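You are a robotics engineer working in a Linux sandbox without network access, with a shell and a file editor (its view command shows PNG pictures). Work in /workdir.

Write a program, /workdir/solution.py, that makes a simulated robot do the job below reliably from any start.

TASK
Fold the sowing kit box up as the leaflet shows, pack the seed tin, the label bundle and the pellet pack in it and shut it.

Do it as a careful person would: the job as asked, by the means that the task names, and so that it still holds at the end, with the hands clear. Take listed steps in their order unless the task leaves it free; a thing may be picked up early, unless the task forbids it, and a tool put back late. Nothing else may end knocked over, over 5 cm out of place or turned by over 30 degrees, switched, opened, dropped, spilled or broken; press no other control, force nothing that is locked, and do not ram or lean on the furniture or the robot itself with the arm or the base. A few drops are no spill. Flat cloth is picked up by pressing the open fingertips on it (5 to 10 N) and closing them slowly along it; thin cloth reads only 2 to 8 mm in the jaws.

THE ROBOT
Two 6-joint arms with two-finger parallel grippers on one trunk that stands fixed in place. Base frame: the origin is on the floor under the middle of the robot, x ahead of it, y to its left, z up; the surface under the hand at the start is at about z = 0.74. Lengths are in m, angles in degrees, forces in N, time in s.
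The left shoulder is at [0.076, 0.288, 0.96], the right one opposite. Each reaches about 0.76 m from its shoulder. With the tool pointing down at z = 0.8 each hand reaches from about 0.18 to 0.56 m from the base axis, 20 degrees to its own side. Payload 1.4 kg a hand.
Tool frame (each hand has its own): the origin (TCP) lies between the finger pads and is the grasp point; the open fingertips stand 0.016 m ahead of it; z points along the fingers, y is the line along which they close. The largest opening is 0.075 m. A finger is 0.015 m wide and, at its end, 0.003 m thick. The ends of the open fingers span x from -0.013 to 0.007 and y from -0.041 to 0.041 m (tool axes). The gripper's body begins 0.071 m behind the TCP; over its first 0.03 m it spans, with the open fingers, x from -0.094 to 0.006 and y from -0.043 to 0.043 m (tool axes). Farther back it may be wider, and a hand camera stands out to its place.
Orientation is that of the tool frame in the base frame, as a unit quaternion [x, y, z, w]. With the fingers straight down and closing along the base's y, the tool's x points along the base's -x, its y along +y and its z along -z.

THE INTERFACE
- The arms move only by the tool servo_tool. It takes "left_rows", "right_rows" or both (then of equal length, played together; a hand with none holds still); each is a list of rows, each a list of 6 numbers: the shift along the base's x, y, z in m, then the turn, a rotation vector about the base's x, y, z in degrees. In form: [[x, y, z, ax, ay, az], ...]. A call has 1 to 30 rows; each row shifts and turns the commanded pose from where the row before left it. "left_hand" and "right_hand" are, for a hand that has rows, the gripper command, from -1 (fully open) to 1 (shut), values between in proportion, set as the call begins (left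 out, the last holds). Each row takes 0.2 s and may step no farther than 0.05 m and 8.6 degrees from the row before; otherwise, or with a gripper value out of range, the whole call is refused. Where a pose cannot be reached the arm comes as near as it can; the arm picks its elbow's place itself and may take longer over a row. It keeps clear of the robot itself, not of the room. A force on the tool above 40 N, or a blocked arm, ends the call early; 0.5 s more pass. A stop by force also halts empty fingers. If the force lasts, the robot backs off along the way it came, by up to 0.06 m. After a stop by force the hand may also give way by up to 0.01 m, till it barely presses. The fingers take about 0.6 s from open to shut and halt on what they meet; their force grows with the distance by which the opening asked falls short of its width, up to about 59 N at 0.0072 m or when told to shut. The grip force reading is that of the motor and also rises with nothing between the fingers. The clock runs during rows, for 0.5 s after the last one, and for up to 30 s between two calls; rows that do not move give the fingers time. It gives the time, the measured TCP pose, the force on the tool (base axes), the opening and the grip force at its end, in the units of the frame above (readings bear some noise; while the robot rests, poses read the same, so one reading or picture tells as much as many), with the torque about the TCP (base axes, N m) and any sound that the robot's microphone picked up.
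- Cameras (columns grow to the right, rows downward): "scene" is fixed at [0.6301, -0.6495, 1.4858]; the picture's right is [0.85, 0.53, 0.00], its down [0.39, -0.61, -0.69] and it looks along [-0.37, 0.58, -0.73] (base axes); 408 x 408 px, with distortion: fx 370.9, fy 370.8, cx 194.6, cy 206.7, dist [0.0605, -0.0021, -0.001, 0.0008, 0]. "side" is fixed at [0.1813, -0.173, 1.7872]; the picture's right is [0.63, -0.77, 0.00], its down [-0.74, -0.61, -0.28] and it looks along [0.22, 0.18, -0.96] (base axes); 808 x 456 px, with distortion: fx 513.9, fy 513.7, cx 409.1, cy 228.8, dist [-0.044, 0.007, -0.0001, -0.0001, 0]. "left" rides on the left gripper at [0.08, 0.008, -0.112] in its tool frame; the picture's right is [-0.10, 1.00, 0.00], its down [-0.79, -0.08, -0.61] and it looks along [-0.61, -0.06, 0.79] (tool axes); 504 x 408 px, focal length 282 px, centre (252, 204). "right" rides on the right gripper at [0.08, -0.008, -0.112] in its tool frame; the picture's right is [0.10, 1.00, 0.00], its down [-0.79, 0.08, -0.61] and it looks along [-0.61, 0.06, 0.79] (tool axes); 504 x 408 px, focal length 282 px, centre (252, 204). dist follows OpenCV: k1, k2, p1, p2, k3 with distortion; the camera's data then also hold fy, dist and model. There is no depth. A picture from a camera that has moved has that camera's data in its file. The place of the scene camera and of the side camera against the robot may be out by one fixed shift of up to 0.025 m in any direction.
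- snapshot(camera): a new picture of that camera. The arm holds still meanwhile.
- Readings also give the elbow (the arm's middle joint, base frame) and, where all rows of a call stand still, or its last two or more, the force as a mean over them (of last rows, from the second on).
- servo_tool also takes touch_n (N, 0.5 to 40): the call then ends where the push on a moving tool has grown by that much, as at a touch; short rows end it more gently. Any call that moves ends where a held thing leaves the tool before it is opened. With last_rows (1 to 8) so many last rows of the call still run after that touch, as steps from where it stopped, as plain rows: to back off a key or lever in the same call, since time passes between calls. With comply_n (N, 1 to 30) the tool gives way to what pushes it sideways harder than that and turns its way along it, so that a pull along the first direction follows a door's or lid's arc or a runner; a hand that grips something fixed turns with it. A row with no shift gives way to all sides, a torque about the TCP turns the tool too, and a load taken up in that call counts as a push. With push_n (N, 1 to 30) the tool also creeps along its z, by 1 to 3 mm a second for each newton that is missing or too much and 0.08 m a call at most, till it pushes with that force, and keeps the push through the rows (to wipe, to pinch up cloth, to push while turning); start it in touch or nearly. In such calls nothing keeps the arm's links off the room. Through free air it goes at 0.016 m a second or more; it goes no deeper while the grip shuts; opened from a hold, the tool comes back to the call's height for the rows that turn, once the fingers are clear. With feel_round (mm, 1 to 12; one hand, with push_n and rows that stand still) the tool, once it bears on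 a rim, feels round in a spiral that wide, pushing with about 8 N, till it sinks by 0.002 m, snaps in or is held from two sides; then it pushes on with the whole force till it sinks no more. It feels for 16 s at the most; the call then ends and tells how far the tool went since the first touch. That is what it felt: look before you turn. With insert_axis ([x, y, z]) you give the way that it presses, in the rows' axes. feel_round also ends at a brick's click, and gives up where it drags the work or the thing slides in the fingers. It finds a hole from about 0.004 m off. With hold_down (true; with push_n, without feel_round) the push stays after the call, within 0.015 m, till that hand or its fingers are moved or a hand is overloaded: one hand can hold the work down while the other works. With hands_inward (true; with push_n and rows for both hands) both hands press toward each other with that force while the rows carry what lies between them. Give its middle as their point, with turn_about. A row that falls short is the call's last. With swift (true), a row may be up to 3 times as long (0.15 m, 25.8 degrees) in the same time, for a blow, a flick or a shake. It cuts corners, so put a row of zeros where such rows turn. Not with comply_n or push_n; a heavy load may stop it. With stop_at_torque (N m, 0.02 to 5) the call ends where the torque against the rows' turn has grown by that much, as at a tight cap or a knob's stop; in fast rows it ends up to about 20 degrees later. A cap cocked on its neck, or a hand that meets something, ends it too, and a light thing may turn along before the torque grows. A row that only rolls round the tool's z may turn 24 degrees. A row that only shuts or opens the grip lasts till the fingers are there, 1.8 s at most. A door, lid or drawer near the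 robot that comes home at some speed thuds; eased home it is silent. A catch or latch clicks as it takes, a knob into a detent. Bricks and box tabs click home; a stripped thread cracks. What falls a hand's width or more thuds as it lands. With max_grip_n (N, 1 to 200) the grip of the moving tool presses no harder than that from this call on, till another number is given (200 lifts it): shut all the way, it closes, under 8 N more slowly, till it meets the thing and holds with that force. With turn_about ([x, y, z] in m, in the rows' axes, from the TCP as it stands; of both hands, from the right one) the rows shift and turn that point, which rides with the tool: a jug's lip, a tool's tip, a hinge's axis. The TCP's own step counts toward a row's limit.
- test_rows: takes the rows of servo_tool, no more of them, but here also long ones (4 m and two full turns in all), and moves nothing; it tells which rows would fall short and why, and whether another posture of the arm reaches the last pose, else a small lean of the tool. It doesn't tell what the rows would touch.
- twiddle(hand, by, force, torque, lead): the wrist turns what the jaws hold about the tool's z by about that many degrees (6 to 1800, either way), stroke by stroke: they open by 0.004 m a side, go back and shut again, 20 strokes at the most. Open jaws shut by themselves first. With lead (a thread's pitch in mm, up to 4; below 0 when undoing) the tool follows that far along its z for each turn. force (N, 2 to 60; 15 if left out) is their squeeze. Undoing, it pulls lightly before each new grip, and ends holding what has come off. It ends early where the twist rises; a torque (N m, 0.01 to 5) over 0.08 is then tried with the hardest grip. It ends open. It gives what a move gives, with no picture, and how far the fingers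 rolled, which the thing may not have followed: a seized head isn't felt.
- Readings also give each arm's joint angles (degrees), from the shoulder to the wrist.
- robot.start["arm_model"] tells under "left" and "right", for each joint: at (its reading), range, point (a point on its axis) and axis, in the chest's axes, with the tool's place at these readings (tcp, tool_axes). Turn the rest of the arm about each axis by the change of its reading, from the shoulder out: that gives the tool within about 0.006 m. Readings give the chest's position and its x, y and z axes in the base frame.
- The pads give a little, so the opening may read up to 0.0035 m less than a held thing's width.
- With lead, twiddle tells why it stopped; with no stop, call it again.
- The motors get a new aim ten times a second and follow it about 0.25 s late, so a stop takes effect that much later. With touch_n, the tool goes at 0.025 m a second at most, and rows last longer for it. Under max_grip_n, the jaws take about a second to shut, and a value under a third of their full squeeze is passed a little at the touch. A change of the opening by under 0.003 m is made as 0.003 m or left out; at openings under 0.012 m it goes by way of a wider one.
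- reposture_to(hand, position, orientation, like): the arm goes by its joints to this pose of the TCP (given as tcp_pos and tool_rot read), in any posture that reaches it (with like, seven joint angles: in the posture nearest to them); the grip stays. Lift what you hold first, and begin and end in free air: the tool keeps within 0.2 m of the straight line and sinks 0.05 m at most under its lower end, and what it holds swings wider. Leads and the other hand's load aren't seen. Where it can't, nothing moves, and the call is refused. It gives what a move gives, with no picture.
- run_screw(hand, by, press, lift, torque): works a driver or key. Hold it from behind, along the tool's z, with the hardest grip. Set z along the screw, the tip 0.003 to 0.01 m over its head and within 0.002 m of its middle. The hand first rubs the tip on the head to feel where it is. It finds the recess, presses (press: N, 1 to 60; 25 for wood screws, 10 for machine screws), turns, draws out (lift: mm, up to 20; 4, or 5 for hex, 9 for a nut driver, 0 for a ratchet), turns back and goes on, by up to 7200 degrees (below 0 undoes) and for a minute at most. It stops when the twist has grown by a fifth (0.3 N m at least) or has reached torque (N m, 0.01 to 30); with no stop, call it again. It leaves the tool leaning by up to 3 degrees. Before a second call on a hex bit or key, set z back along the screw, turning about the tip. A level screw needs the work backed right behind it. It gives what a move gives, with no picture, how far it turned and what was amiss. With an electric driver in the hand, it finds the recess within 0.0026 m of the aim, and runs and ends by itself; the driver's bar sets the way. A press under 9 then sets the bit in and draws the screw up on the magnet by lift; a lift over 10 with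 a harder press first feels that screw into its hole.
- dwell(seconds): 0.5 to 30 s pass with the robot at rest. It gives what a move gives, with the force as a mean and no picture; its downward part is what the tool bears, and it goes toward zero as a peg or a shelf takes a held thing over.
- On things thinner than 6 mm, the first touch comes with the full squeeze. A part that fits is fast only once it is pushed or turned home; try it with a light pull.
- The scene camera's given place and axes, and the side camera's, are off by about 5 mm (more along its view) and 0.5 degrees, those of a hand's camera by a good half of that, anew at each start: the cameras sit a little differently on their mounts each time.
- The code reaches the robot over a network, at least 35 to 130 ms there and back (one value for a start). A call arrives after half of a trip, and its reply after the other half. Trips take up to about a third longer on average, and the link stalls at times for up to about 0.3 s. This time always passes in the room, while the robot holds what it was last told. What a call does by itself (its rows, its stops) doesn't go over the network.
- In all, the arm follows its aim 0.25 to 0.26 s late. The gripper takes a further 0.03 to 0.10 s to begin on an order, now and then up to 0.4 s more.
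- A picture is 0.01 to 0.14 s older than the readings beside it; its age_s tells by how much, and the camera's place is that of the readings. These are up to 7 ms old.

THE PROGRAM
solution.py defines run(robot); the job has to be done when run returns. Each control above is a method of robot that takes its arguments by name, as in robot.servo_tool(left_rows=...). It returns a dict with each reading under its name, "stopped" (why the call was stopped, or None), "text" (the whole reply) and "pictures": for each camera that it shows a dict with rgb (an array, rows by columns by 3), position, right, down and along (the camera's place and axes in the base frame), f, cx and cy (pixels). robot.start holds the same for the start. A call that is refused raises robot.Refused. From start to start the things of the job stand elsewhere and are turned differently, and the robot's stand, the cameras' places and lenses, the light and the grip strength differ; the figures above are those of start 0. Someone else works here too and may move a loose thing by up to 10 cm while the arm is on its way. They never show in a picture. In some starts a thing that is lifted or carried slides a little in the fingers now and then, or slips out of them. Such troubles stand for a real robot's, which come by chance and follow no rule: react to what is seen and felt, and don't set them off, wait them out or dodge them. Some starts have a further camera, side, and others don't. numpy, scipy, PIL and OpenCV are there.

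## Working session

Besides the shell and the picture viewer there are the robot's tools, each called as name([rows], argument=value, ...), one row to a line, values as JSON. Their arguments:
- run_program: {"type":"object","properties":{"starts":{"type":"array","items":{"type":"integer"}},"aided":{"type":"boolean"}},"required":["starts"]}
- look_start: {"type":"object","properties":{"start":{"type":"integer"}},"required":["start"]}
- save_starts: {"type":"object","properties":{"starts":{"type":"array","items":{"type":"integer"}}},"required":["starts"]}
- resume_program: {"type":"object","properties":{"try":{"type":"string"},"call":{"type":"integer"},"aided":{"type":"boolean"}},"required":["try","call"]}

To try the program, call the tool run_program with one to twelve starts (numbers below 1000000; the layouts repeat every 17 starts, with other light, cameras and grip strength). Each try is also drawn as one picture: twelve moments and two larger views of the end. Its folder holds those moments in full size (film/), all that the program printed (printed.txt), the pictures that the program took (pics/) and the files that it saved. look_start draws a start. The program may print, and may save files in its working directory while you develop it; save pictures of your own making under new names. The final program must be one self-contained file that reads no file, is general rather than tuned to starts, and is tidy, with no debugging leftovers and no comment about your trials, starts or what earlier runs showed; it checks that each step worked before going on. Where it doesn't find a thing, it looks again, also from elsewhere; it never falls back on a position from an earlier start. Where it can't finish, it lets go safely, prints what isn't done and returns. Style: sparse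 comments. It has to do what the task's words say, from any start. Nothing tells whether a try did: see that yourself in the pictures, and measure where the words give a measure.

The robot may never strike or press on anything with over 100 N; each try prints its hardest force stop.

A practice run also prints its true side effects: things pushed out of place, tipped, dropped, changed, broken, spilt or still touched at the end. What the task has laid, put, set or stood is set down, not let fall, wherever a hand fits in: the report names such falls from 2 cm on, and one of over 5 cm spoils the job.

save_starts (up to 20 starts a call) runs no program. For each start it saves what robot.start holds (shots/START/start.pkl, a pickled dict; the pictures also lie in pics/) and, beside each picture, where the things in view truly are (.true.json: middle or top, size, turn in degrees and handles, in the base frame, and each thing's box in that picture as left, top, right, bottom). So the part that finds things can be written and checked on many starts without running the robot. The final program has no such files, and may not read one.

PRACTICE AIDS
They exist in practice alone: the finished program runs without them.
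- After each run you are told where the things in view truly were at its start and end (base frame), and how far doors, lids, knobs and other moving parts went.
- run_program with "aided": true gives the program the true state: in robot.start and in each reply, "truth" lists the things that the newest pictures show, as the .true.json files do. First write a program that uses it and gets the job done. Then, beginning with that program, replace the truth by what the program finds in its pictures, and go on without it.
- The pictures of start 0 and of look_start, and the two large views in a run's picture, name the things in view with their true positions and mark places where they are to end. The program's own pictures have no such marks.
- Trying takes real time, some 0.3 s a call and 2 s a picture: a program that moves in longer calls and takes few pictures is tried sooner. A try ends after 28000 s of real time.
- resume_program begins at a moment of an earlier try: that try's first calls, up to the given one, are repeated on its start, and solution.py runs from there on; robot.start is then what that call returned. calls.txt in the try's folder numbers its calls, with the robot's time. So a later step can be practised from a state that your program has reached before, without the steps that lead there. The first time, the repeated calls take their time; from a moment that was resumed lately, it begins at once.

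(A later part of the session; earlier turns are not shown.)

```bash
cd /workdir && cat src/h_items.py
```

```text
    def grasps(self, item):
        """Ways to take a thing across its width: the tool's axes in its frame and the tool's point at its middle."""
        turn, lean, flip = grid(range(0, 180, 20) if item.round else [0], (0, 15, -15, 30, -30, 40, -40, 48, -48), (1, -1))
        R = vec(*[rot(EZ, t) @ astride(EY, 0, a, f) for t, a, f in zip(turn, lean, flip)])
        depth = (0.008 - 0.0055 * np.abs(sind(lean))) / cosd(lean)
        return R, np.c_[0 * lean - 0.001, 0 * lean, TIP - depth], np.abs(lean)

    def carries(self, item, goals):
        """For each way to take a thing its best goals, by merit. Goals are (cost, place, yaw)."""
        costs, places, yaws = map(np.array, zip(*goals))
        costs = costs + 0.02 * np.abs(wrap(yaws - item.yaw))
        R, points, leans = self.grasps(item)
        slabs, found = raised([self.box]), []

        def merits(hand, q, margin, width):
            return worth(np.minimum(margin - 3, self.rooms(hand, q, width, slabs)))

        for hand in HANDS:
            axes = rot(EZ, item.yaw) @ R
            start = merits(hand, *ik(hand, item.place + GRASP - apply(axes, points), axes), min(item.size[1] + 0.03, WIDE)) - 0.2 * leans
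            for i in np.argsort(-start)[:min(np.isfinite(start).sum(), 50)]:
                axes = rot(EZ, yaws) @ R[i]
                q, margin = ik(hand, places + GRASP - axes @ points[i], axes)
                k = np.argsort(np.where(margin > 6, costs, np.inf))[:50]
                total = start[i] + merits(hand, q[k], margin[k], item.size[1] + 0.004) - costs[k] - self.whim()
                n = np.argmax(total)
                if total[n] > -np.inf:
                    found.append((total[n], hand, R[i], points[i], Item(item.name, places[k[n]], yaws[k[n]])))
        return sorted(found, key=lambda f: -f[0])

    def routes(self, item, goal, R):
        """Ways as rows of x, y and yaw: about straight to the goal, or along the lid with the hand's narrow side toward it."""
        box, turn = self.box, wrap(goal.yaw - item.yaw)
        across = unit(np.cross(goal.place - item.place, EZ) + 1e-6)
        bends = [(item.place + goal.place) / 2 + d * across for d in (0, -0.08, 0.08)] + [box.world(vec(x, 0, 0)) for x in (-0.14, 0.14)]
        vias = [[(*p[:2], item.yaw + t / 2)] for p in bends for t in (turn, turn - 360 * np.sign(turn))[:1 + (abs(turn) > 90)]]
        if box.local(item.place)[1] > 0.1:
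            passing = item.yaw + wrap(box.yaw - np.degrees(np.arctan2(R[1, 0], R[0, 0])) - item.yaw + vec(-90, 90))
            vias += [[(*box.world(vec(x, y, 0))[:2], yaw) for y in (0.33, 0.02)] for x in (-0.16, -0.142, 0.142, 0.16) for yaw in passing]
        for via in vias:
            knots = vec((*item.place[:2], item.yaw), *via, (*goal.place[:2], via[-1][2] + wrap(goal.yaw - via[-1][2])))
            yield np.vstack([np.linspace(a, b, int(np.linalg.norm((b - a) * (80, 80, 0.15))) + 5) for a, b in zip(knots, knots[1:])])

    def carry_path(self, hand, item, goal, R, point):
        """A low way from where a thing lies to above its goal that keeps the hand well clear of the box, and its cost."""
        heights, slabs = vec(0.012, 0.036, 0.064, 0.085, 0.11, 0.14, 0.19), raised([self.box])
        things = slabs + [other.slab() for name, other in self.items.items() if name != item.name]
        body = hand_points(hand, round(item.size[1], 3))
        best, result = np.inf, None
        for way in self.routes(item, goal, R):
            frames, places = rot(EZ, way[:, 2])[:, None], way[:, None] * (1, 1, 0) + (TABLE + heights[:, None]) * EZ
            tools = places + GRASP - frames @ R @ point
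            q, margin = ik(hand, tools, frames @ R)
            if margin.max(1).min() < 2:
                continue
            load = places[..., None, :] + item.outline() @ np.swapaxes(frames, -1, -2)
            free = (margin > 2) & (self.rooms(hand, q, item.size[1], slabs) > 0) & (slab_gap(load, things) > 0.008)
            free &= (self.leaflet.gap(np.concatenate([load, 0 * load[..., :1]], -1)) > 0.01) & (self.on_table(places) > 0)
            wrist = arm_spheres(hand, q, item.size[1])[..., [1, 2, 18, 19, 20], :3]
            gap = np.minimum(slab_gap(tools[..., None, :] + body @ np.swapaxes(frames @ R, -1, -2), slabs, 0.022), slab_gap(wrist, slabs, 0.06) - 0.038)
            costs = np.where(free, 2.5 * np.maximum(heights, 4 * heights - 0.2) + 5 * (1 - gap / 0.022) ** 3, np.inf)
            levels, cost = cheapest_climb(np.maximum(costs, np.r_[costs[1:], costs[-1:]]))
            if cost < best:
                best, result = cost, q[np.arange(len(way)), levels]
        return result, best

    def carry(self, name, goals, best=-np.inf):
        """Takes a thing to the best of these goals; tells whether there was a way to one with so much merit."""
        arms, item = self.arms, self.items[name]
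        self.taken, plan = name, None
        for merit, hand, R, point, goal in self.carries(item, goals)[:40]:
            if merit - 5 > best:
                total = merit - self.carry_path(hand, item, goal, R, point)[1]
                if total > best:
                    best, plan = total, (hand, R, point, goal)
        if plan is None:
            return False
        hand, R, point, goal = plan
        say('carry', name, round(best, 1), hand, fmt(-(rot(EZ, item.yaw) @ R)[:, 2], 2), 'to', fmt(goal.place * 1e3, 0), round(goal.yaw))
        self.park(OTHER[hand])
        axes, width = rot(EZ, item.yaw) @ R, item.size[1]
        self.travel(hand, moved(hand, solve(hand, item.place + GRASP, axes, point), 0.08 * EZ), min(width + 0.035, WIDE))
        item = self.look_again(hand, item)
        axes, (path, _) = rot(EZ, item.yaw) @ R, self.carry_path(hand, item, goal, R, point)
        if path is None:
            raise Trouble(f'the {name} lies otherwise than it seemed')
        lead = arms.settle(hand, item.place + GRASP + 0.025 * EZ, axes, point, 0.002)
        arms.move(hand, solve(hand, item.place + GRASP + lead, axes, point), step=0.01)
        lead = arms.settle(hand, item.place + GRASP, axes, point, 0.002, lead)
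        held = arms.jaws(hand, 0, GRIP)
        say('  held', round(held * 1e3, 1))
        if abs(held - width) > 0.007:
            raise Trouble(f'the {name} is not in the jaws')
        axes = rot(EZ, goal.yaw) @ R
        arms.move(hand, path, step=0.025, carry=True)
        above = np.r_[goal.place[:2], fk(hand, path[-1])[0][2] + (axes @ point)[2]]
        lead = arms.settle(hand, above, axes, point, 0.002, carry=True)
        arms.move(hand, solve(hand, goal.place + GRASP + lead + 0.008 * EZ, axes, point), step=0.012, carry=True)
        lead = arms.settle(hand, goal.place + GRASP + 0.005 * EZ, axes, point, 0.002, lead, carry=True)
        arms.move(hand, solve(hand, goal.place + GRASP + lead, axes, point, -2 * EZ), step=0.005)
        self.items[name] = goal
        arms.jaws(hand, held + 0.009)
        here = solve(hand, arms.point(hand, point), axes, point)
        arms.move(hand, [moved(hand, here, h * EZ) for h in (0.02, 0.05, 0.08)], step=0.02)
        return True

    def look_again(self, hand, item):
        """Makes sure, from just above it, that a thing still lies where it was seen."""
        self.arms.move(hand, [self.arms.aimed(hand)])
        self.note_items([self.eyes.take(hand)], [item.name])
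        seen = self.items.get(item.name)
        if seen is None:
            raise Trouble(f'the {item.name} is gone')
        seen.yaw = item.yaw + (0 if item.round else wrap(seen.yaw - item.yaw, 180))
        if np.linalg.norm(seen.place - item.place) > 0.025 or abs(seen.yaw - item.yaw) > 15:
            raise Trouble(f'the {item.name} has moved')
        return seen

    def inspect(self, name):
        """Looks at a thing from near by."""
        place = self.items[name].place
        hand = 'left' if place[1] > 0 else 'right'
        self.park(OTHER[hand])
        self.note_items([self.view(hand, place, 180, 50, 0.32)], [name])
        if name not in self.items:
            raise Trouble(f'the {name} is gone')
        return self.items[name]

    def pull(self, name):
        """Draws a thing that cannot be grasped where it lies toward a hand, under a fingertip."""
        arms, item, options = self.arms, self.inspect(name), []
        swing, tilt, spin = grid((-20, 0, 20), (0, 20, 35, 45, 52, 58, 63), range(0, 360, 30))
        for hand, along, bearing in itertools.product(HANDS, (0, -0.25, 0.25), (0, -30, 30, -60, 60)):
            place = item.place + item.size[2] * EZ + along * item.size[0] * rot(EZ, item.yaw)[:, 0]
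            toward = np.degrees(np.arctan2(*(shoulder(hand) - place)[1::-1]))
            way = np.linspace(0, 0.1, 4)[:, None] * rot(EZ, toward + bearing)[:, 0]
            others = [other.slab() for other in self.items.values() if other.name != item.name] + self.box.slabs()
            if slab_gap((item.points() + way[1:, None]).reshape(-1, 3), others) > 0.005 and self.on_table(item.place + way[-1]) > 0.05:
                R = leaning(toward + swing, tilt, spin)
                q, margin = ik(hand, (place + way)[:, None] - R @ NOSE, R)
                keywords = dict(width=0, slabs=raised([self.box]), other=arm_spheres(OTHER[hand], PARK[OTHER[hand]], WIDE))
                options += [(0.1 * (tilt[i] + abs(bearing)) + 20 * abs(along), hand, q[:, i], margin[:, i].min(), keywords,
                             (hand, R[i], place, way[-1])) for i in range(len(R))]
        hand, R, place, way = self.choose(options, 'the ' + item.name)
        say('pull', item.name, hand, fmt(-R[:, 2], 2), fmt(place * 1e3, 0), fmt(way * 1e3, 0))
        point = vec(low_corner(R), 0, TIP)
        self.take_hold((hand, place - 0.03 * way, R, point, 4))
        arms.move(hand, [solve(hand, self.holder[1] + t * way, R, point, 15 * way - 4 * EZ) for t in np.linspace(0, 1, 6)], step=0.008)
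        self.let_go()
        self.items[name] = Item(name, item.place + way, item.yaw)
        self.inspect(name)

    def workspace(self, box):
        """Points that the blank covers on its way home, with those that the fingers need round it there."""
        home = self.home
        way = vec(home.x - box.x, home.y - box.y, wrap(home.yaw - box.yaw))
        card = np.vstack([MARKS[name][0][::3] for name in PANELS] + [MARKS[name][2] for name in PANELS])
        around = grid(np.arange(-0.14, 0.15, 0.02), np.arange(-0.19, 0.34, 0.02), [0]).T
        return np.vstack([Box(*(vec(box.x, box.y, box.yaw) + t * way)).world(card) for t in np.linspace(0, 1, 8)] + [home.world(around)])

    def on_table(self, points):
        """How far inside the table's edge each point lies."""
        return -(points[..., :2] @ self.table[:, :2].T + self.table[:, 2]).max(-1)

    def in_the_way(self, item):
        return cdist(item.points()[:, :2], self.workspace(self.home if self.calibrated else self.box)[:, :2]).min() < 0.012

    def put_aside(self, name):
        item, workspace, goals = self.items[name], self.workspace(self.box)[:, :2], []
        others = np.vstack([other.points()[:, :2] for other in self.items.values() if other.name != name] + [[[0, 0]]])
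        for x, y, yaw in grid(np.arange(0.24, 0.62, 0.02), np.arange(-0.5, 0.51, 0.02), (0, 90)[:2 - item.round]).T:
            there = Item(name, (x, y, TABLE), yaw)
            points = there.points()[:16]
            if self.on_table(points).min() > 0.015 and cdist(points[:, :2], others).min() > 0.04:
                room = cdist(points[:, :2], workspace).min()
                reach = min(np.linalg.norm((there.place - shoulder(h))[:2]) for h in HANDS)
                if room > 0.022:
                    cost = 15 * np.linalg.norm(there.place - item.place) + 150 * (max(0.04 - room, 0) + max(reach - 0.46, 0))
                    cost += 25 * np.linalg.norm(there.place - self.home.world(vec(0, 0, 0)))
                    goals += [(cost, there.place, yaw + a) for a in (range(0, 360, 45) if item.round else (0, 180))]
        if not goals:
            raise OutOfReach(f'no place to put the {name} aside')
        if not self.carry(name, goals):
            self.pull(name)

    def packed(self, name):
        return name in self.items and (np.abs(self.box.local(self.items[name].place)[:2]) < 0.072).all()

    def relocate(self, box):
        """Notes a new state of the box, with the things in it."""
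        for name, item in self.items.items():
            if self.packed(name):
                self.items[name] = Item(name, box.world(self.box.local(item.place)), item.yaw + box.yaw - self.box.yaw)
        self.box = box

    def pack(self, name):
        box, goals = self.box, []
        inside = [other.slab() for other in self.items.values() if self.packed(other.name)]
        for mirror in (1, -1):
            slots = {n: Item(n, box.world(vec(mirror * x, y, CARD)), box.yaw + yaw) for n, (x, y, yaw) in PLACES.items() if not self.packed(n)}
            crowded = sum(slab_gap((slot.points() + slot.place) / 2, inside) < 0.004 for slot in slots.values())
            slot = slots[name]
            for dx, dy, turn in grid((0, -0.005, 0.005), (0, -0.006, 0.006), range(0, 360, 20 if slot.round else 180)).T:
                there = Item(name, slot.place + box.axes @ (dx, dy, 0), slot.yaw + turn)
                on_top = slab_gap((there.points() + there.place) / 2, inside) < 0.004
                tight = max(0.009 - slab_gap(there.points(), inside), 0)
                goals.append((600 * np.hypot(dx, dy) + 1000 * tight + 100 * (crowded + on_top), there.place + 0.02 * on_top * EZ, there.yaw))
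        if not self.carry(name, goals, 10 - 8 * self.attempt):
            if self.astray() > 1:
                raise OutOfReach(f'no way to carry the {name} to the box')
            self.put_aside(name)
```

```bash
cd /workdir && grep -n "STEP pack the label" runs/089_start64/out.txt | head -3; awk '/STEP pack the label bundle 1/{f=1} f' runs/089_start64/out.txt | cut -c1-220 | head -150
```

```text
1085:STEP pack the label bundle 1
1103:STEP pack the label bundle 2
1125:STEP pack the label bundle 3
STEP pack the label bundle 1
#763 L[-64 422 253] w0 f[0 -1 0]  box 419 -34 -2.0
#764 R[231 -109 137] w0 f[1 -0 1]  box 419 -34 -2.1
INSPECT #765 t1397 cpu0.1 box 420 -34 -1.9 err 1.2 -0.1 0.2 FW=90 WT=80 IW=99 BW=43?(-3) L=0(+4) LF=56(+4) LS=91?(-3) LFE=90 LBE=96?(-2) LLW=103(-9) RS=89(+3) RFE=90 RBE=87 RLW=103(+2) ed tin[3 2] bundle[9 0]-2 t pack[1 
pull label bundle right [-0.67 -0.42 0.62] [745 -155 758] [-98 -21 0]
#766 R[330 -117 90] w0 f[-0 -1 -0] 
#767 R[336 -108 92] w0 f[2 0 -0] 
#768 R[335 -109 28] w0 f[1 -0 -1] 
#769 R[336 -108 23] w0 f[3 0 -4] 
#770 R[338 -108 22] w0 f[2 0 -4] 
#771 R[234 -133 4] w0 f[-3 -1 -2] 
#772 R[238 -132 87] w0 f[-1 0 1] 
#773 R[162 -123 153] w0 f[5 -0 0]  box 419 -34 -2.0
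#774 R[163 -123 154] w0 f[1 1 0] 
INSPECT #775 t1424 cpu0.1 box 420 -34 -1.9 err 1.2 -0.1 0.1 FW=90 WT=80 IW=99 BW=43(-3) L=0?(+4) LF=56(+4) LS=91(-3) LFE=90 LBE=96?(-2) LLW=103?(-9) RS=89(+3) RFE=90 RBE=87 RLW=103(+2) ed tin[3 2] bundle[8 -2]-2 t pack[1
#776 R[-55 -65 298] w0 f[-0 -0 -0] 
#778 L[-95 175 298] w0 f[0 0 1]  box 419 -34 -1.9
LOOK #779 t1430 cpu1.1 box 420 -34 -1.9 err 1.0 -0.0 0.0 FW=90 WT=80 IW=99 BW=43?(-3) L=0(+4) LF=56(+4) LS=91(-3) LFE=90 LBE=96(-2) LLW=103(-9) RS=89(+3) RFE=90 RBE=87? RLW=103(+2) bundle[8 -2]-2
STEP pack the label bundle 2
#780 L[-64 424 249] w0 f[0 0 -0]  box 419 -34 -2.0
#781 R[236 -110 138] w0 f[0 0 -0]  box 419 -34 -2.1
INSPECT #782 t1437 cpu0.1 box 420 -34 -1.9 err 1.0 -0.0 0.2 FW=90 WT=80 IW=99 BW=43?(-3) L=0(+4) LF=56(+4) LS=91?(-3) LFE=90 LBE=96?(-2) LLW=103(-9) RS=89(+3) RFE=90 RBE=87 RLW=103(+2) ed tin[3 2] bundle[10 -1]0 t pack[1
pull label bundle right [-0.67 -0.42 0.62] [746 -156 758] [-98 -20 0]
#783 R[332 -116 90] w0 f[-4 -1 -0] 
#784 R[338 -108 95] w0 f[-1 1 -1] 
#785 R[338 -108 30] w0 f[1 0 -1] 
#786 R[336 -108 26] w0 f[-0 -0 -0] 
#787 R[336 -109 23] w0 f[-2 -1 -3] 
#788 R[338 -108 22] w0 f[3 -0 -5] 
#789 R[233 -134 4] w0 f[-4 -1 -2] 
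#790 R[237 -134 89] w0 f[-2 -1 1] 
#791 R[144 -112 136] w0 f[-0 -1 0]  box 419 -34 -2.0
INSPECT #792 t1464 cpu0.0 box 420 -34 -1.9 err 1.0 -0.0 0.1 FW=90 WT=80 IW=99 BW=43(-3) L=0?(+4) LF=56(+4) LS=91(-3) LFE=90 LBE=96?(-2) LLW=103?(-9) RS=89(+3) RFE=90 RBE=87 RLW=103(+2) ed tin[3 2] t pack[1 0]0 MISSING la
TROUBLE the label bundle is gone
#793 L[-64 429 247] w0 f[1 0 0] 
#794 R[148 -111 141] w0 f[4 2 1] 
#795 R[-37 -352 250] w0 f[0 -0 -0] 
#796 L[-95 176 300] w0 f[-0 0 0] 
#798 R[-57 -64 298] w0 f[-1 0 -1]  box 419 -34 -1.9
LOOK #799 t1474 cpu1.0 box 420 -34 -1.8 err 1.4 -0.0 0.1 FW=90 WT=80 IW=99 BW=43(-3) L=0(+4) LF=56(+4) LS=91(-3) LFE=90 LBE=96(-2) LLW=103(-9) RS=89?(+3) RFE=90 RBE=87 RLW=103(+2)
STEP pack the label bundle 3
#800 L[-66 425 250] w0 f[-0 -1 -1]  box 419 -34 -2.0
#801 R[227 -106 140] w0 f[1 0 0]  box 419 -34 -2.1
INSPECT #802 t1480 cpu0.1 box 420 -34 -1.8 err 1.4 -0.0 0.3 FW=90 WT=80 IW=99 BW=43?(-3) L=0(+4) LF=56(+4) LS=91?(-3) LFE=90 LBE=96?(-2) LLW=103(-9) RS=89(+3) RFE=90 RBE=87 RLW=103(+2) ed tin[3 2] t pack[1 0]0 bundle[9 -
pull label bundle right [-0.71 -0.46 0.53] [761 -137 758] [-97 -23 0]
#803 R[349 -93 93] w0 f[-5 -1 1] 
#804 R[352 -90 94] w0 f[2 0 -0] 
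#805 R[350 -90 30] w0 f[1 0 -0] 
#806 R[350 -88 29] w0 f[-1 -1 0] 
#807 R[352 -88 23] w0 f[2 0 -3] 
#808 R[354 -88 23] w0 f[1 -0 -4] 
#809 R[250 -113 4] w0 f[-3 -1 -2] 
#810 R[254 -114 87] w0 f[-1 0 1] 
#811 R[142 -115 134] w0 f[1 0 -1]  box 419 -34 -2.0
INSPECT #812 t1507 cpu0.0 box 420 -34 -1.8 err 1.4 -0.0 0.2 FW=90 WT=80 IW=99 BW=43(-3) L=0?(+4) LF=56(+4) LS=91(-3) LFE=90 LBE=96?(-2) LLW=103?(-9) RS=89(+3) RFE=90 RBE=87 RLW=103(+2) ed tin[3 2] t pack[1 0]0 MISSING la
TROUBLE the label bundle is gone
#813 L[-66 430 248] w0 f[2 1 1] 
#814 R[147 -115 139] w0 f[1 1 0] 
#815 R[-39 -351 248] w0 f[-1 -1 -1] 
#816 L[-98 173 300] w0 f[-2 -0 -1] 
#818 R[-57 -63 301] w0 f[1 0 1]  box 419 -34 -1.9
LOOK #819 t1517 cpu1.0 box 420 -34 -1.8 err 1.4 -0.1 0.1 FW=90 WT=80 IW=99 BW=43(-3) L=0(+4) LF=56(+4) LS=91(-3) LFE=90 LBE=96(-2) LLW=103(-9) RS=89?(+3) RFE=90 RBE=87 RLW=103(+2)
STEP pack the label bundle 4
#820 L[-64 426 250] w0 f[-0 -0 -1]  box 419 -34 -2.0
#821 R[215 -100 140] w0 f[1 0 0]  box 419 -34 -2.1
INSPECT #822 t1524 cpu0.1 box 420 -34 -1.8 err 1.4 -0.1 0.3 FW=90 WT=80 IW=99 BW=43(-3) L=0?(+4) LF=56(+4) LS=91?(-3) LFE=90 LBE=96?(-2) LLW=103(-9) RS=89(+3) RFE=90 RBE=87 RLW=103(+2) ed tin[3 2] t pack[1 0]0 bundle[8 -
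pull label bundle right [-0.83 -0.19 0.53] [746 -141 758] [-97 -23 0]
#823 R[338 -91 97] w0 f[0 0 -1] 
#824 R[337 -92 29] w0 f[4 1 -0] 
#825 R[336 -89 30] w0 f[-0 -0 1] 
#826 R[335 -89 28] w0 f[-5 -1 1] 
#827 R[333 -87 24] w0 f[2 1 -4] 
#828 R[336 -87 24] w0 f[1 -0 -3] 
#829 R[233 -117 5] w0 f[-4 -1 -2] 
#830 R[237 -117 89] w0 f[2 1 1] 
#831 R[155 -155 155] w0 f[4 0 0]  box 419 -34 -2.0
INSPECT #832 t1548 cpu0.1 box 420 -34 -1.8 err 1.4 -0.1 0.1 FW=90 WT=80 IW=99 BW=43?(-3) L=0(+4) LF=56(+4) LS=91(-3) LFE=90 LBE=96?(-2) LLW=103(-9) RS=89(+3) RFE=90 RBE=87 RLW=103?(+2) ed tin[3 2] t pack[1 0]0 bundle[5 -
#833 R[-52 -63 298] w0 f[-1 0 0] 
#835 L[-98 176 298] w0 f[0 -0 0]  box 419 -34 -1.9
LOOK #836 t1554 cpu1.0 box 420 -34 -1.8 err 1.2 0.1 0.1 FW=90 WT=80 IW=99 BW=43?(-3) L=0(+4) LF=56(+4) LS=91(-3) LFE=90 LBE=96(-2) LLW=103(-9) RS=89(+3) RFE=90 RBE=87? RLW=103(+2)
STEP pack the label bundle 5
#837 L[-66 425 251] w0 f[-2 -0 -0]  box 419 -34 -2.0
#838 R[211 -111 142] w0 f[-0 -0 0]  box 419 -34 -2.1
INSPECT #839 t1561 cpu0.1 box 420 -34 -1.8 err 1.2 0.1 0.3 FW=90 WT=80 IW=99 BW=43(-3) L=0?(+4) LF=56(+4) LS=91?(-3) LFE=90 LBE=96?(-2) LLW=103(-9) RS=89(+3) RFE=90 RBE=87 RLW=103(+2) ed tin[3 2] t pack[1 0]0 bundle[8 -2
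pull label bundle right [-0.77 -0.18 0.62] [734 -145 758] [-97 -22 0]
#840 R[327 -97 95] w0 f[2 2 0] 
#841 R[325 -96 31] w0 f[-0 0 -0] 
#842 R[325 -94 30] w0 f[-1 0 -0] 
#843 R[323 -94 26] w0 f[-1 1 0] 
#844 R[323 -94 24] w0 f[1 0 -4] 
#845 R[325 -95 24] w0 f[3 2 -5] 
#846 R[221 -124 5] w0 f[-4 -0 -2]  box 419 -34 -2.0
#847 R[224 -125 86] w0 f[1 0 1]  box 419 -34 -2.1
#848 R[135 -122 151] w0 f[-0 0 0]  box 419 -34 -2.0
INSPECT #849 t1585 cpu0.0 box 420 -34 -1.8 err 1.2 0.1 0.2 FW=90 WT=80 IW=99 BW=43(-3) L=0?(+4) LF=56(+4) LS=91(-3) LFE=90 LBE=96?(-2) LLW=103?(-9) RS=89(+3) RFE=90 RBE=87 RLW=103(+2) ed tin[3 2] t pack[1 0]0 MISSING lab
TROUBLE the label bundle is gone
#850 L[-67 430 249] w0 f[2 1 0] 
#851 R[139 -121 157] w0 f[2 -0 0] 
#852 R[-38 -351 250] w0 f[-1 1 -1] 
#853 L[-98 175 298] w0 f[1 -1 1] 
#855 R[-57 -63 298] w0 f[1 0 0]  box 419 -34 -1.9
LOOK #856 t1595 cpu1.0 box 421 -34 -1.8 err 1.5 -0.0 0.1 FW=90 WT=80 IW=99 BW=43(-3) L=0(+4) LF=56(+4) LS=91(-3) LFE=90 LBE=96(-2) LLW=103(-9) RS=89?(+3) RFE=90 RBE=87 RLW=103(+2)
STEP pack the label bundle 6
#857 L[-65 423 251] w0 f[-0 -0 -1]  box 419 -34 -2.0
#858 R[200 -111 138] w0 f[0 -0 0]  box 419 -34 -2.1
INSPECT #859 t1602 cpu0.1 box 421 -34 -1.8 err 1.5 -0.0 0.3 FW=90 WT=80 IW=99 BW=43(-3) L=0?(+4) LF=56(+4) LS=91?(-3) LFE=90 LBE=96?(-2) LLW=103(-9) RS=89(+3) RFE=90 RBE=87 RLW=103(+2) ed tin[3 2] t pack[1 0]0 bundle[10 
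pull label bundle right [-0.66 -0.43 0.62] [736 -145 758] [-97 -22 0]
#860 R[322 -104 91] w0 f[1 1 -0] 
#861 R[326 -100 93] w0 f[0 0 -1] 
#862 R[326 -98 29] w0 f[2 0 -0] 
#863 R[324 -97 28] w0 f[-1 0 -0] 
#864 R[325 -96 23] w0 f[0 -1 -4] 
#865 R[328 -97 22] w0 f[4 0 -4] 
#866 R[224 -125 3] w0 f[-3 -2 -2]  box 419 -34 -2.0
#867 R[227 -125 85] w0 f[-0 0 -0]  box 419 -34 -2.1
#868 R[117 -124 133] w0 f[0 0 1]  box 419 -34 -2.0
INSPECT #869 t1628 cpu0.0 box 421 -34 -1.8 err 1.5 -0.0 0.2 FW=90 WT=80 IW=99 BW=43(-3) L=0?(+4) LF=56(+4) LS=91(-3) LFE=90 LBE=96(-2) LLW=103?(-9) RS=89(+3) RFE=90 RBE=87 RLW=103?(+2) ed tin[3 2] t pack[1 0]0 MISSING la
TROUBLE the label bundle is gone
#870 L[-64 426 250] w0 f[0 1 -1] 
#871 R[121 -124 138] w0 f[1 1 -1] 
#872 R[-37 -354 247] w0 f[0 1 -0] 
#873 R[-56 -61 298] w0 f[-0 -0 -1] 
#875 L[-96 176 298] w0 f[1 -0 1]  box 419 -34 -1.9
LOOK #876 t1638 cpu1.0 box 420 -34 -1.8 err 1.3 0.3 0.1 FW=90 WT=80 IW=99 BW=43?(-3) L=0(+4) LF=56(+4) LS=91(-3) LFE=90 LBE=96(-2) LLW=103(-9) RS=89(+3) RFE=90 RBE=87? RLW=103(+2)
STEP pack the label bundle 7
#877 L[-67 424 252] w0 f[0 0 -1]  box 419 -34 -2.0
#878 R[203 -104 140] w0 f[1 -0 -0]  box 419 -34 -2.1
INSPECT #879 t1645 cpu0.1 box 420 -34 -1.8 err 1.3 0.3 0.3 FW=90 WT=80 IW=99 BW=43(-3) L=0?(+4) LF=56(+4) LS=91?(-3) LFE=90 LBE=96?(-2) LLW=103(-9) RS=89(+3) RFE=90 RBE=87 RLW=103(+2) ed tin[3 2] t pack[1 0]0 bundle[9 -0
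pull label bundle right [-0.66 -0.43 0.62] [735 -144 758] [-97 -22 0]
#880 R[326 -99 93] w0 f[1 0 -1] 
#881 R[325 -99 28] w0 f[1 1 -1] 
#882 R[325 -96 29] w0 f[3 2 -2] 
#883 R[324 -96 27] w0 f[-1 -0 -0] 
#884 R[324 -97 22] w0 f[4 1 -5] 
#885 R[327 -98 22] w0 f[3 1 -5] 
#886 R[223 -127 4] w0 f[-4 -1 -1]  box 419 -34 -2.0
#887 R[226 -128 86] w0 f[-0 1 1]  box 419 -34 -2.1
#888 R[141 -151 152] w0 f[0 1 -0]  box 419 -34 -2.0
INSPECT #889 t1671 cpu0.0 box 420 -34 -1.8 err 1.3 0.3 0.2 FW=90 WT=80 IW=99 BW=43(-3) L=0?(+4) LF=56(+4) LS=91(-3) LFE=90 LBE=96?(-2) LLW=103(-9) RS=89(+3) RFE=90 RBE=87 RLW=103?(+2) ed tin[3 2] t pack[1 0]0 MISSING lab
TROUBLE the label bundle is gone
#890 L[-67 428 252] w0 f[0 -0 -0] 
#891 R[145 -151 155] w0 f[1 1 0] 
#892 R[-36 -350 250] w0 f[-1 -0 0] 
#893 R[-55 -64 298] w0 f[0 -0 0] 
#895 L[-96 178 299] w0 f[0 -0 0]  box 419 -34 -1.9
LOOK #896 t1681 cpu1.0 box 420 -34 -1.9 err 1.2 0.1 0.0 FW=90 WT=80 IW=99 BW=43?(-3) L=0(+4) LF=56(+4) LS=91(-3) LFE=90 LBE=96(-2) LLW=103(-9) RS=89(+3) RFE=90 RBE=87? RLW=103(+2)
STOPPED
```

```bash
cd /workdir && cat src/i_look.py
```

```text
    def view(self, hand, target, azimuth, elevation, distance, heading=0, width=0):
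        """Takes a picture of a place from about this direction."""
        swing, rise, share, spin = grid((0, -15, 15, -30, 30), (0, -8, 8, 16), (1, 0.9, 0.8, 0.7), range(-45, 46, 15))
        frame = leaning(azimuth + swing, 90 - elevation - rise, heading + spin)
        R = frame @ rot(EY, 21)
        q, margin = ik(hand, target - frame[..., 2] * (distance * share)[:, None] - R @ self.eyes.mounts[hand][0], R)
        cost = 0.15 * np.abs(swing) + 0.4 * np.abs(rise) + 40 * (1 - share) + 0.1 * np.abs(spin)
        keywords = dict(width=WIDE, slabs=self.box.slabs(), tip=-0.1)
        q = self.choose([(c, hand, a[None], m + 8 * (m > 6), keywords, a) for c, a, m in zip(cost, q, margin)], 'a viewpoint')
        self.travel(hand, q, width, rest=2)
        return self.eyes.take(hand)

    def note_items(self, views, names=SIZES, leeway=0.0):
        """Notes where things are seen, unless that is about where they were, and forgets those whose place shows bare."""

        def allowed(place):
            return self.on_table(place) > -0.04 and self.leaflet.gap(np.r_[place, 0][None]) > 0

        for name in names:
            seen = self.eyes.spot(views, name, self.box, allowed)
            if seen:
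                if name not in self.items or np.linalg.norm(seen.place - self.items[name].place) >= leeway:
                    self.items[name] = seen
            elif name in self.items:
                top, packed = self.items[name].points()[16:], self.packed(name)
                top = (top + top.mean(0)) / 2
                shown = [sample((v.brown if packed else v.bare).astype('f4'), v.project(top)) * ~blocked(self.box, v.place, top) for v in views]
                if np.mean(shown, axis=1).max() > 0.8:
                    del self.items[name]

    def survey(self):
        """Finds the blank, the errors of arms and cameras, the table, the leaflet and the things."""
        eyes, views = self.eyes, []
        for hand in HANDS:
            self.park(OTHER[hand])
            y = 0.04 + 0.2 * SIDE[hand]
            first = View(hand, self.arms.robot.start['pictures'][hand], eyes.mounts[hand], WIDE, np.zeros(2, 'f4'))
            views += [self.view(hand, vec(0.44, y, TABLE), 180, 65, 0.45, 0, WIDE), self.view(hand, vec(0.56, y, TABLE), 180, 55, 0.52, 0, WIDE)]
            eyes.sight_fingers(views[-2:] + [first])
            views += [self.view(hand, vec(0.4, y + d, TABLE), 180, 82, 0.4, heading) for d, heading in ((0.08, 80), (-0.08, -80))]
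        for view in views:
            eyes.place(view)
        self.box = eyes.locate(views[::4] + views[2::4], self.box, (0.16, 0.3), 180, 0.02)
        self.park('left')
        views.append(self.view('right', self.box.world(vec(0, 0.02, 0)), -110, 55, 0.42, 45))
        reverse = Box(*self.box.world(vec(0, 0.13, 0))[:2], wrap(self.box.yaw + 180))
        self.box = eyes.calibrate(views[:4] + views[:3:-1], [self.box, reverse])
        self.table = find_table(views, self.box)
        self.leaflet = find_leaflet(views) or self.leaflet
        self.note_items(views)
        self.home = self.homes()[0]

    def homes(self):
        """Poses in which both hands get at all of the box, and no flap ends just at the table's edge."""
        yaw, y = (0, -0.04) if abs(self.box.yaw) < 90 else (180, 0.06)
        xs = np.arange(0.1, 0.45, 0.002)
        near = xs[np.argmax(self.on_table(np.c_[xs, 0 * xs + y]) > 0)]
        x = max(near + 0.154, 0.385) if near < 0.264 else max(near + 0.1, 0.372)
        return [Box(x + dx, y + dy, yaw + turn) for dx, dy, turn in ((0, 0, 0), (0, 0.03, 0), (-0.012, -0.02, 0), (0, 0, 10), (0, 0, -10))]

    def calibrate(self):
        """Refines the errors of arms and cameras where the work is done."""
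        views = []
        for hand in HANDS:
            self.park(OTHER[hand])
            middle = self.box.world(vec(0, 0.06, 0)) + 0.08 * SIDE[hand] * EY
            for azimuth, elevation, distance, heading in ((180, 70, 0.38, 0), (100, 55, 0.3, -70), (-110, 65, 0.3, 70), (150, 80, 0.27, 0)):
                views.append(self.view(hand, middle, SIDE[hand] * azimuth, elevation, distance, SIDE[hand] * heading))
        self.box, self.calibrated = self.eyes.calibrate(views, [self.box]), True

    def look(self, changed=(), loose=()):
        """Finds the box, these creases and the things anew."""
        self.let_go()
        self.taken = None
        names = list(changed) + list(loose) or list(PANELS)
        corners = np.vstack([self.box.corners(n) for c in names for n in family(c)])
        target = (corners.min(0) + corners.max(0)) / 2
        views = []
        for hand in sorted(HANDS, key=lambda h: self.arms.pose(h)[0][2]):
            views.append(self.view(hand, target, 125 * SIDE[hand], 52, 0.4))
        self.relocate(self.eyes.track(views, self.box, list(changed), list(loose)))
        if self.box.angles['front wall'] > 80:
            self.box = self.box.bent(ROLLED)
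        else:
            self.arms.clicks = 0
        wall, lid = self.box.angles['back wall'], self.box.angles['lid']
        if wall > SPRUNG_BACK and wall + lid < 150:
            self.box = self.box.but(back_wall=SPRUNG_BACK, lid=wall + lid - SPRUNG_BACK)
        self.note_items(views, leeway=0.024)

    def search(self, name):
        """Looks all over the table for a thing."""
        for hand, x, y, heading in (('right', 0.5, -0.2, 0), ('right', 0.4, -0.25, 80), ('right', 0.62, -0.15, -40), ('right', 0.35, -0.1, -80),
                                    ('left', 0.45, 0.2, 0), ('left', 0.4, 0.35, 80), ('left', 0.55, 0.05, -60)):
            self.park(OTHER[hand])
            self.note_items([self.view(hand, vec(x, y, TABLE), 180, 90 - 70 * (x - 0.2), 0.45, heading)])
            if name in self.items:
                return
```

```bash
cd /workdir && grep -c "^pull" runs/08[3-9]*/out.txt | grep -v ":0"; for r in 086_start47 085_start30; do echo == $r; grep -A12 "^pull" runs/$r/out.txt | cut -c1-260 | sed 's/FW=.*RLW=[0-9?]*([-+0-9]*)//' | head -60; done; cat src/e_job.py
```

```text
runs/085_start30/out.txt:4
runs/085_start33/out.txt:3
runs/086_start35/out.txt:1
runs/086_start41/out.txt:2
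runs/086_start47/out.txt:4
runs/089_start57/out.txt:2
runs/089_start58/out.txt:1
runs/089_start64/out.txt:7
== 086_start47
pull label bundle right [-0.67 -0.42 0.62] [747 -156 758] [-98 -20 0]
#771 R[326 -118 88] w0 f[3 1 0] 
#772 R[333 -112 92] w0 f[0 0 0] 
#773 R[333 -111 27] w0 f[-1 0 -0] 
#774 R[333 -110 23] w0 f[1 -1 -4] 
#775 R[335 -109 22] w0 f[3 0 -4] 
#776 R[229 -130 4] w0 f[-2 -1 -3] 
#777 R[230 -128 84] w0 f[-1 0 0] 
#778 R[160 -119 151] w0 f[2 0 0] 
#779 R[160 -119 151] w0 f[0 1 0] 
INSPECT #780 t1459 cpu0.1 box 419 -42 0.1 err 1.4 -0.1 0.1  ed tin[1 2] bundle[8 -1]-2 t pack[2 -1]0
#781 R[-60 -59 293] w0 f[0 0 1] 
#783 L[-94 175 293] w0 f[1 0 -0] 
--
pull label bundle right [-0.78 0.11 0.62] [739 -157 758] [-98 -20 0]
#788 R[326 -121 90] w0 f[3 1 -0] 
#789 R[325 -119 29] w0 f[0 0 -0] 
#790 R[327 -119 23] w0 f[-1 -0 -4] 
#791 R[330 -121 22] w0 f[2 1 -4] 
#792 R[224 -140 4] w0 f[-4 -0 -2] 
#793 R[225 -140 83] w0 f[2 1 0] 
#794 R[151 -123 150] w0 f[-0 1 0] 
INSPECT #795 t1492 cpu0.1 box 419 -42 0.2 err 1.4 0.1 0.2  ed tin[1 2] bundle[9 -0]-1 t pack[2 -1]0
#796 R[-61 -56 294] w0 f[0 0 0] 
#798 L[-96 174 297] w0 f[0 0 0] 
LOOK #799 t1497 cpu1.6 box 419 -42 0.1 err 1.3 -0.1 0.1  bundle[9 -0]-1
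STEP pack the label bundle 3
--
pull label bundle right [-0.78 0.11 0.62] [738 -158 758] [-98 -20 0]
#803 R[324 -120 92] w0 f[1 0 -0] 
#804 R[323 -121 27] w0 f[1 1 0] 
#805 R[326 -120 23] w0 f[1 0 -4] 
#806 R[329 -122 23] w0 f[-2 0 -4] 
#807 R[222 -140 4] w0 f[-3 -2 -1] 
#808 R[222 -140 84] w0 f[1 -0 1] 
#809 R[151 -123 152] w0 f[-0 -0 0] 
INSPECT #810 t1524 cpu0.1 box 419 -42 0.1 err 1.3 -0.1 0.1  ed tin[1 2] bundle[8 1]-2 t pack[2 -1]0
#811 R[-56 -57 293] w0 f[-1 0 -0] 
#813 L[-94 175 293] w0 f[-0 0 0] 
LOOK #814 t1529 cpu1.6 box 420 -42 0.2 err 1.6 0.1 0.2  bundle[8 1]-2
STEP pack the label bundle 4
--
pull label bundle right [-0.70 0.09 0.71] [713 -149 758] [-97 -22 0]
#818 R[300 -111 90] w0 f[1 0 1] 
#819 R[300 -110 29] w0 f[5 1 -1] 
#820 R[299 -111 26] w0 f[1 -0 -0] 
#821 R[300 -112 21] w0 f[0 0 -4] 
#822 R[303 -113 20] w0 f[1 1 -3] 
#823 R[208 -133 20] w0 f[-3 -0 -4] 
#824 R[210 -133 85] w0 f[-0 0 0] 
#825 R[121 -99 150] w0 f[-1 -0 -0] 
INSPECT #826 t1557 cpu0.1 box 420 -42 0.2 err 1.6 0.1 0.2  ed tin[2 2] bundle[6 0]-1 t pack[2 -1]0
#827 R[-58 -57 295] w0 f[0 0 0] 
#829 L[-94 174 297] w0 f[0 -0 -0] 
LOOK #830 t1564 cpu1.4 box 419 -42 0.1 err 1.3 -0.5 0.1  bundle[6 0]-1
== 085_start30
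pull label bundle right [-0.77 -0.16 0.62] [736 -156 758] [-98 -21 0]
#812 L[-54 426 254] w0 f[0 -0 -1]  box 420 -41 -0.2
#813 R[314 -110 63] w0 f[1 0 -0] 
#814 R[316 -109 26] w0 f[2 -1 -0] 
#815 R[215 -132 5] w0 f[-2 -1 -1] 
#816 R[216 -132 69] w0 f[0 1 1] 
#817 R[-67 -56 285] w0 f[-0 1 0] 
#819 L[-99 180 298] w0 f[0 -0 1]  box 420 -41 -0.4
LOOK #820 t1469 cpu1.5 box 418 -35 -0.3 err -2.2 5.7 0.0  ed tin[-1 7] bundle[-13 10]11
STEP pack the label bundle 3
pull label bundle right [-0.66 -0.43 0.62] [722 -150 758] [-98 -22 0]
#821 L[-54 427 252] w0 f[-1 1 -0]  box 420 -41 -0.2
#822 R[298 -103 64] w0 f[2 -1 -1] 
#823 R[299 -103 23] w0 f[2 1 -1] 
#824 R[301 -102 26] w0 f[1 0 -1] 
#825 R[198 -126 5] w0 f[-2 -2 -1] 
#826 R[201 -126 69] w0 f[-1 -0 0] 
#827 R[-66 -54 285] w0 f[-0 1 0] 
#829 L[-100 181 300] w0 f[-0 0 0]  box 420 -41 -0.4
LOOK #830 t1494 cpu1.2 box 418 -35 -0.3 err -2.4 5.7 0.1  ed tin[-2 7] bundle[-8 8]3
STEP pack the label bundle 4
pull label bundle right [-0.78 0.08 0.62] [739 -130 758] [-97 -24 0]
#831 L[-54 430 252] w0 f[1 1 1]  box 420 -41 -0.2
#832 R[316 -93 63] w0 f[2 1 -1] 
#833 R[316 -92 24] w0 f[1 0 0] 
#834 R[218 -117 4] w0 f[-2 -1 -1] 
#835 R[220 -118 68] w0 f[-0 -1 0] 
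#836 R[-67 -54 287] w0 f[0 -0 0] 
#838 L[-100 181 297] w0 f[0 -1 -0]  box 420 -41 -0.4
LOOK #839 t1517 cpu1.0 box 418 -36 -0.3 err -2.3 5.5 0.1  ed tin[-1 7] bundle[-12 10]6
STEP pack the label bundle 5
pull label bundle right [-0.65 -0.44 0.62] [736 -129 758] [-97 -24 0]
#840 L[-56 427 253] w0 f[0 -0 -0]  box 420 -41 -0.2
#841 R[312 -84 62] w0 f[1 1 -0] 
#842 R[313 -85 19] w0 f[4 1 -0]  box 420 -41 -0.1
#843 R[315 -84 24] w0 f[1 1 -0] 
#844 R[212 -111 4] w0 f[-4 -1 -1]  box 420 -41 -0.2
#845 R[216 -109 70] w0 f[-0 0 0] 
#846 R[-66 -56 284] w0 f[-1 1 -0] 
#848 L[-99 181 297] w0 f[-0 1 1]  box 420 -41 -0.4
LOOK #849 t1543 cpu1.6 box 418 -35 -0.3 err -2.3 5.8 0.1  ed tin[-1 7] bundle[-10 9]8
STOPPED


PARK = {'left': vec(15, 0, 100, 60, 0, 0), 'right': vec(-15, 0, 100, 60, 0, 0)}
FRONT = ['front wall', 'wall top', 'inner wall']
ROLLED = {'front wall': 90, 'wall top': 80, 'inner wall': 100, 'left front ear': 90, 'right front ear': 90}
SPRUNG_BACK = 52
NOSE = vec(0.0015, 0, TIP)
CORNERS = np.array([NOSE + (x, y, 0) for x in (-0.0055, 0.0055) for y in (-0.003, 0.003)])
GRASP = vec(0, 0, 0.012)
GRIP = 18
SLIP = 0.26
INSIDE = [(0, 0.04), (0.03, 0.04), (-0.03, 0.04), (0, 0.025), (0, 0.055)]
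FLOOR = [(0, -0.015), (0, -0.03), (0, 0), (0.02, -0.02), (-0.02, -0.02)]
DRAG_SPOTS = [('base', (0, 0)), ('lid', (0, 0.2)), ('front wall', (0, -0.1)), ('inner wall', (0, -0.155)), ('lid', (0, 0.25)),
              ('back wall', (0, 0.1)), ('lid', (0.05, 0.2)), ('lid', (-0.05, 0.2)), ('base', (0.04, -0.02)), ('base', (-0.04, -0.02))]
PLACES = {'seed tin': (-0.037, -0.014, 0), 'label bundle': (0, 0.041, 0), 'pellet pack': (0.028, -0.017, 90)}


def astride(out, roll, lean, flip):
    """Tool axes with the jaws across a crease: rolled about it and leant along it."""
    along = np.cross(out, EZ)
    z = -EZ * cosd(lean) + along * sind(lean)
    return rot(along, roll) @ np.c_[np.cross(flip * out, z), flip * out, z]


def leaning(azimuth, tilt, spin):
    """Tool axes with the fingers down and the hand leant toward an azimuth."""
    return rot(EZ, azimuth) @ rot(EY, tilt) @ rot(EZ, spin - azimuth) @ DOWN


def upright_axes():
    R = leaning(*grid(range(0, 360, 45), (0, 15, 30, 42), range(0, 360, 30)))
    return R[np.unique(np.round(R.reshape(-1, 9), 3) + 0.0, axis=0, return_index=True)[1]]


UPRIGHT = upright_axes()
LOWEST = CORNERS[np.argmin(UPRIGHT[:, 2] @ CORNERS.T, axis=1)]


def low_corner(R):
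    return 0.0015 + np.clip(-R[2, 0] * 0.05, -0.0055, 0.0055)


def moved(hand, q, shift):
    """Joint angles with the tool shifted, or raised at the shoulder where that is out of reach."""
    p, R = fk(hand, q)
    there, margin = ik(hand, p + shift, R)
    return there if margin > 1 else np.clip(q + vec(0, -150, 0, 0, 0, 0) * shift[2], *LIMITS.T)


def worth(room):
    """The first millimetres of room count most, and with none it cannot be done."""
    return np.where(room > 0, 20 * np.tanh(np.maximum(room, 0) / 9), -np.inf)


def cheapest_climb(costs):
    """The cheapest way through rows of costs that never goes to a lower column: its columns and its cost."""
    totals = list(itertools.accumulate(costs, lambda before, row: np.minimum.accumulate(before) + row))
    columns = [costs.shape[1] - 1]
    for total in totals[::-1]:
        columns.append(np.argmin(total[:columns[-1] + 1]))
    return columns[:0:-1], totals[-1].min()


class Job:
    def __init__(self, robot):
        self.arms = Arms(robot)
        self.eyes = Eyes(self.arms)
        self.box = Box(0.4, 0.15, 0)
        self.leaflet = Leaflet(vec(0.53, -0.15, TABLE), vec(0.53, 0.6, TABLE))
        self.table, self.home, self.items = None, None, {}
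        self.holder, self.held_at, self.taken = None, None, None
        self.tries, self.trim, self.calibrated, self.doing = collections.Counter(), collections.Counter(), False, 'find the box'
        self.slides, self.attempt, self.dice, self.righted = 0, 1, np.random.default_rng(0), set()

    def rooms(self, hand, q, width, slabs=(), tip=0.012):
        """How much room each posture leaves to the trunk, the table, the leaflet and the things, in steps of 2 mm."""
        p, R = fk(hand, q)
        spheres = arm_spheres(hand, q, width)
        gap = np.minimum(trunk_gap(spheres), (spheres[..., 18:, 2] - spheres[..., 18:, 3]).min(-1) - TABLE)
        shape = hand_points(hand, round(width, 3))
        shape = shape[shape[:, 2] < TIP - tip]
        points = p[..., None, :] + shape @ np.swapaxes(R, -1, -2)
        gap = np.minimum(gap, ((points[..., 2] - TABLE) / np.clip((TIP - shape[:, 2]) / 0.1, 0.12, 1)).min(-1))
        gap = np.minimum(gap, self.leaflet.gap(spheres))
        slabs = list(slabs) + [item.slab() for name, item in self.items.items() if name != self.taken and not (self.taken and self.packed(name))]
        return 500 * np.minimum(gap, 3 * (slab_gap(points, slabs) - 0.002))

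    def room(self, hand, q, width, slabs=(), other=None, tip=0.012):
        other = self.arms.spheres(OTHER[hand]) if other is None else other
        return min(self.rooms(hand, q, width, slabs, tip).min(), 500 * sphere_gap(arm_spheres(hand, q, width), other).min())

    def whim(self):
        """A cost that makes a new try go about it in another way."""
        return self.dice.uniform(0, 4 * min(self.attempt - 1, 3))

    def choose(self, options, what):
        """The option with most room. Each is (cost, hand, joints, margin, keywords for room, result)."""
        best, result = -np.inf, None
        options = [(cost + self.whim(), *rest) for cost, *rest in options]
        for cost, hand, q, margin, keywords, value in sorted(options, key=lambda o: o[0] - min(o[3], 20)):
            if min(margin, 20) - cost <= best or margin < 2:
                continue
            room = min(margin, 20, self.room(hand, q, **keywords))
            if room > 0 and room - cost > best:
                best, result = room - cost, value
        if result is None:
            raise OutOfReach(f'no way to reach {what}')
        return result

    def travel(self, hand, goal, width=None, rest=0):
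        """Through free air to the joint angles of the goal."""
        arms = self.arms
        start = arms.aimed(hand)
        opening = max(arms.width(hand), width or 0)

        aside = 0.07 * SIDE[hand] * EY
        vias = [[], [PARK[hand]]] + [[moved(hand, goal, aside + (x, 0, 0.03))] for x in (0, -0.05, 0.05)]
        best = None
        for height, via in itertools.product((0, 0.04, 0.08, 0.14), vias):
            knots = [start, moved(hand, start, height * EZ), *via, moved(hand, goal, height * EZ), goal]
            path = np.vstack([np.linspace(a, b, int(np.abs(b - a).max() / 5) + 2)[1:] for a, b in zip(knots, knots[1:])])
            room = min(self.room(hand, path, opening, self.box.slabs(), tip=-0.1), 12)
            if best is None or room - 0.03 * len(path) > best[0]:
                best = room - 0.03 * len(path), path, room
            if room == 12:
                break
        ends = self.room(hand, vec(start, goal), opening, self.box.slabs(), tip=-0.1)
        if best[2] < min(ends, 0) - 1:
            raise Trouble(f'no free way for the {hand} hand')
        arms.move(hand, np.vstack([best[1]] + [goal] * rest), width, step=0.045, turn=8, max_grip_n=200)

    def park(self, hand):
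        if np.abs(self.arms.aimed(hand) - PARK[hand]).max() > 3:
            self.travel(hand, PARK[hand])
        if self.arms.adrift[hand]:
            self.arms.rehome(hand, PARK[hand])
```

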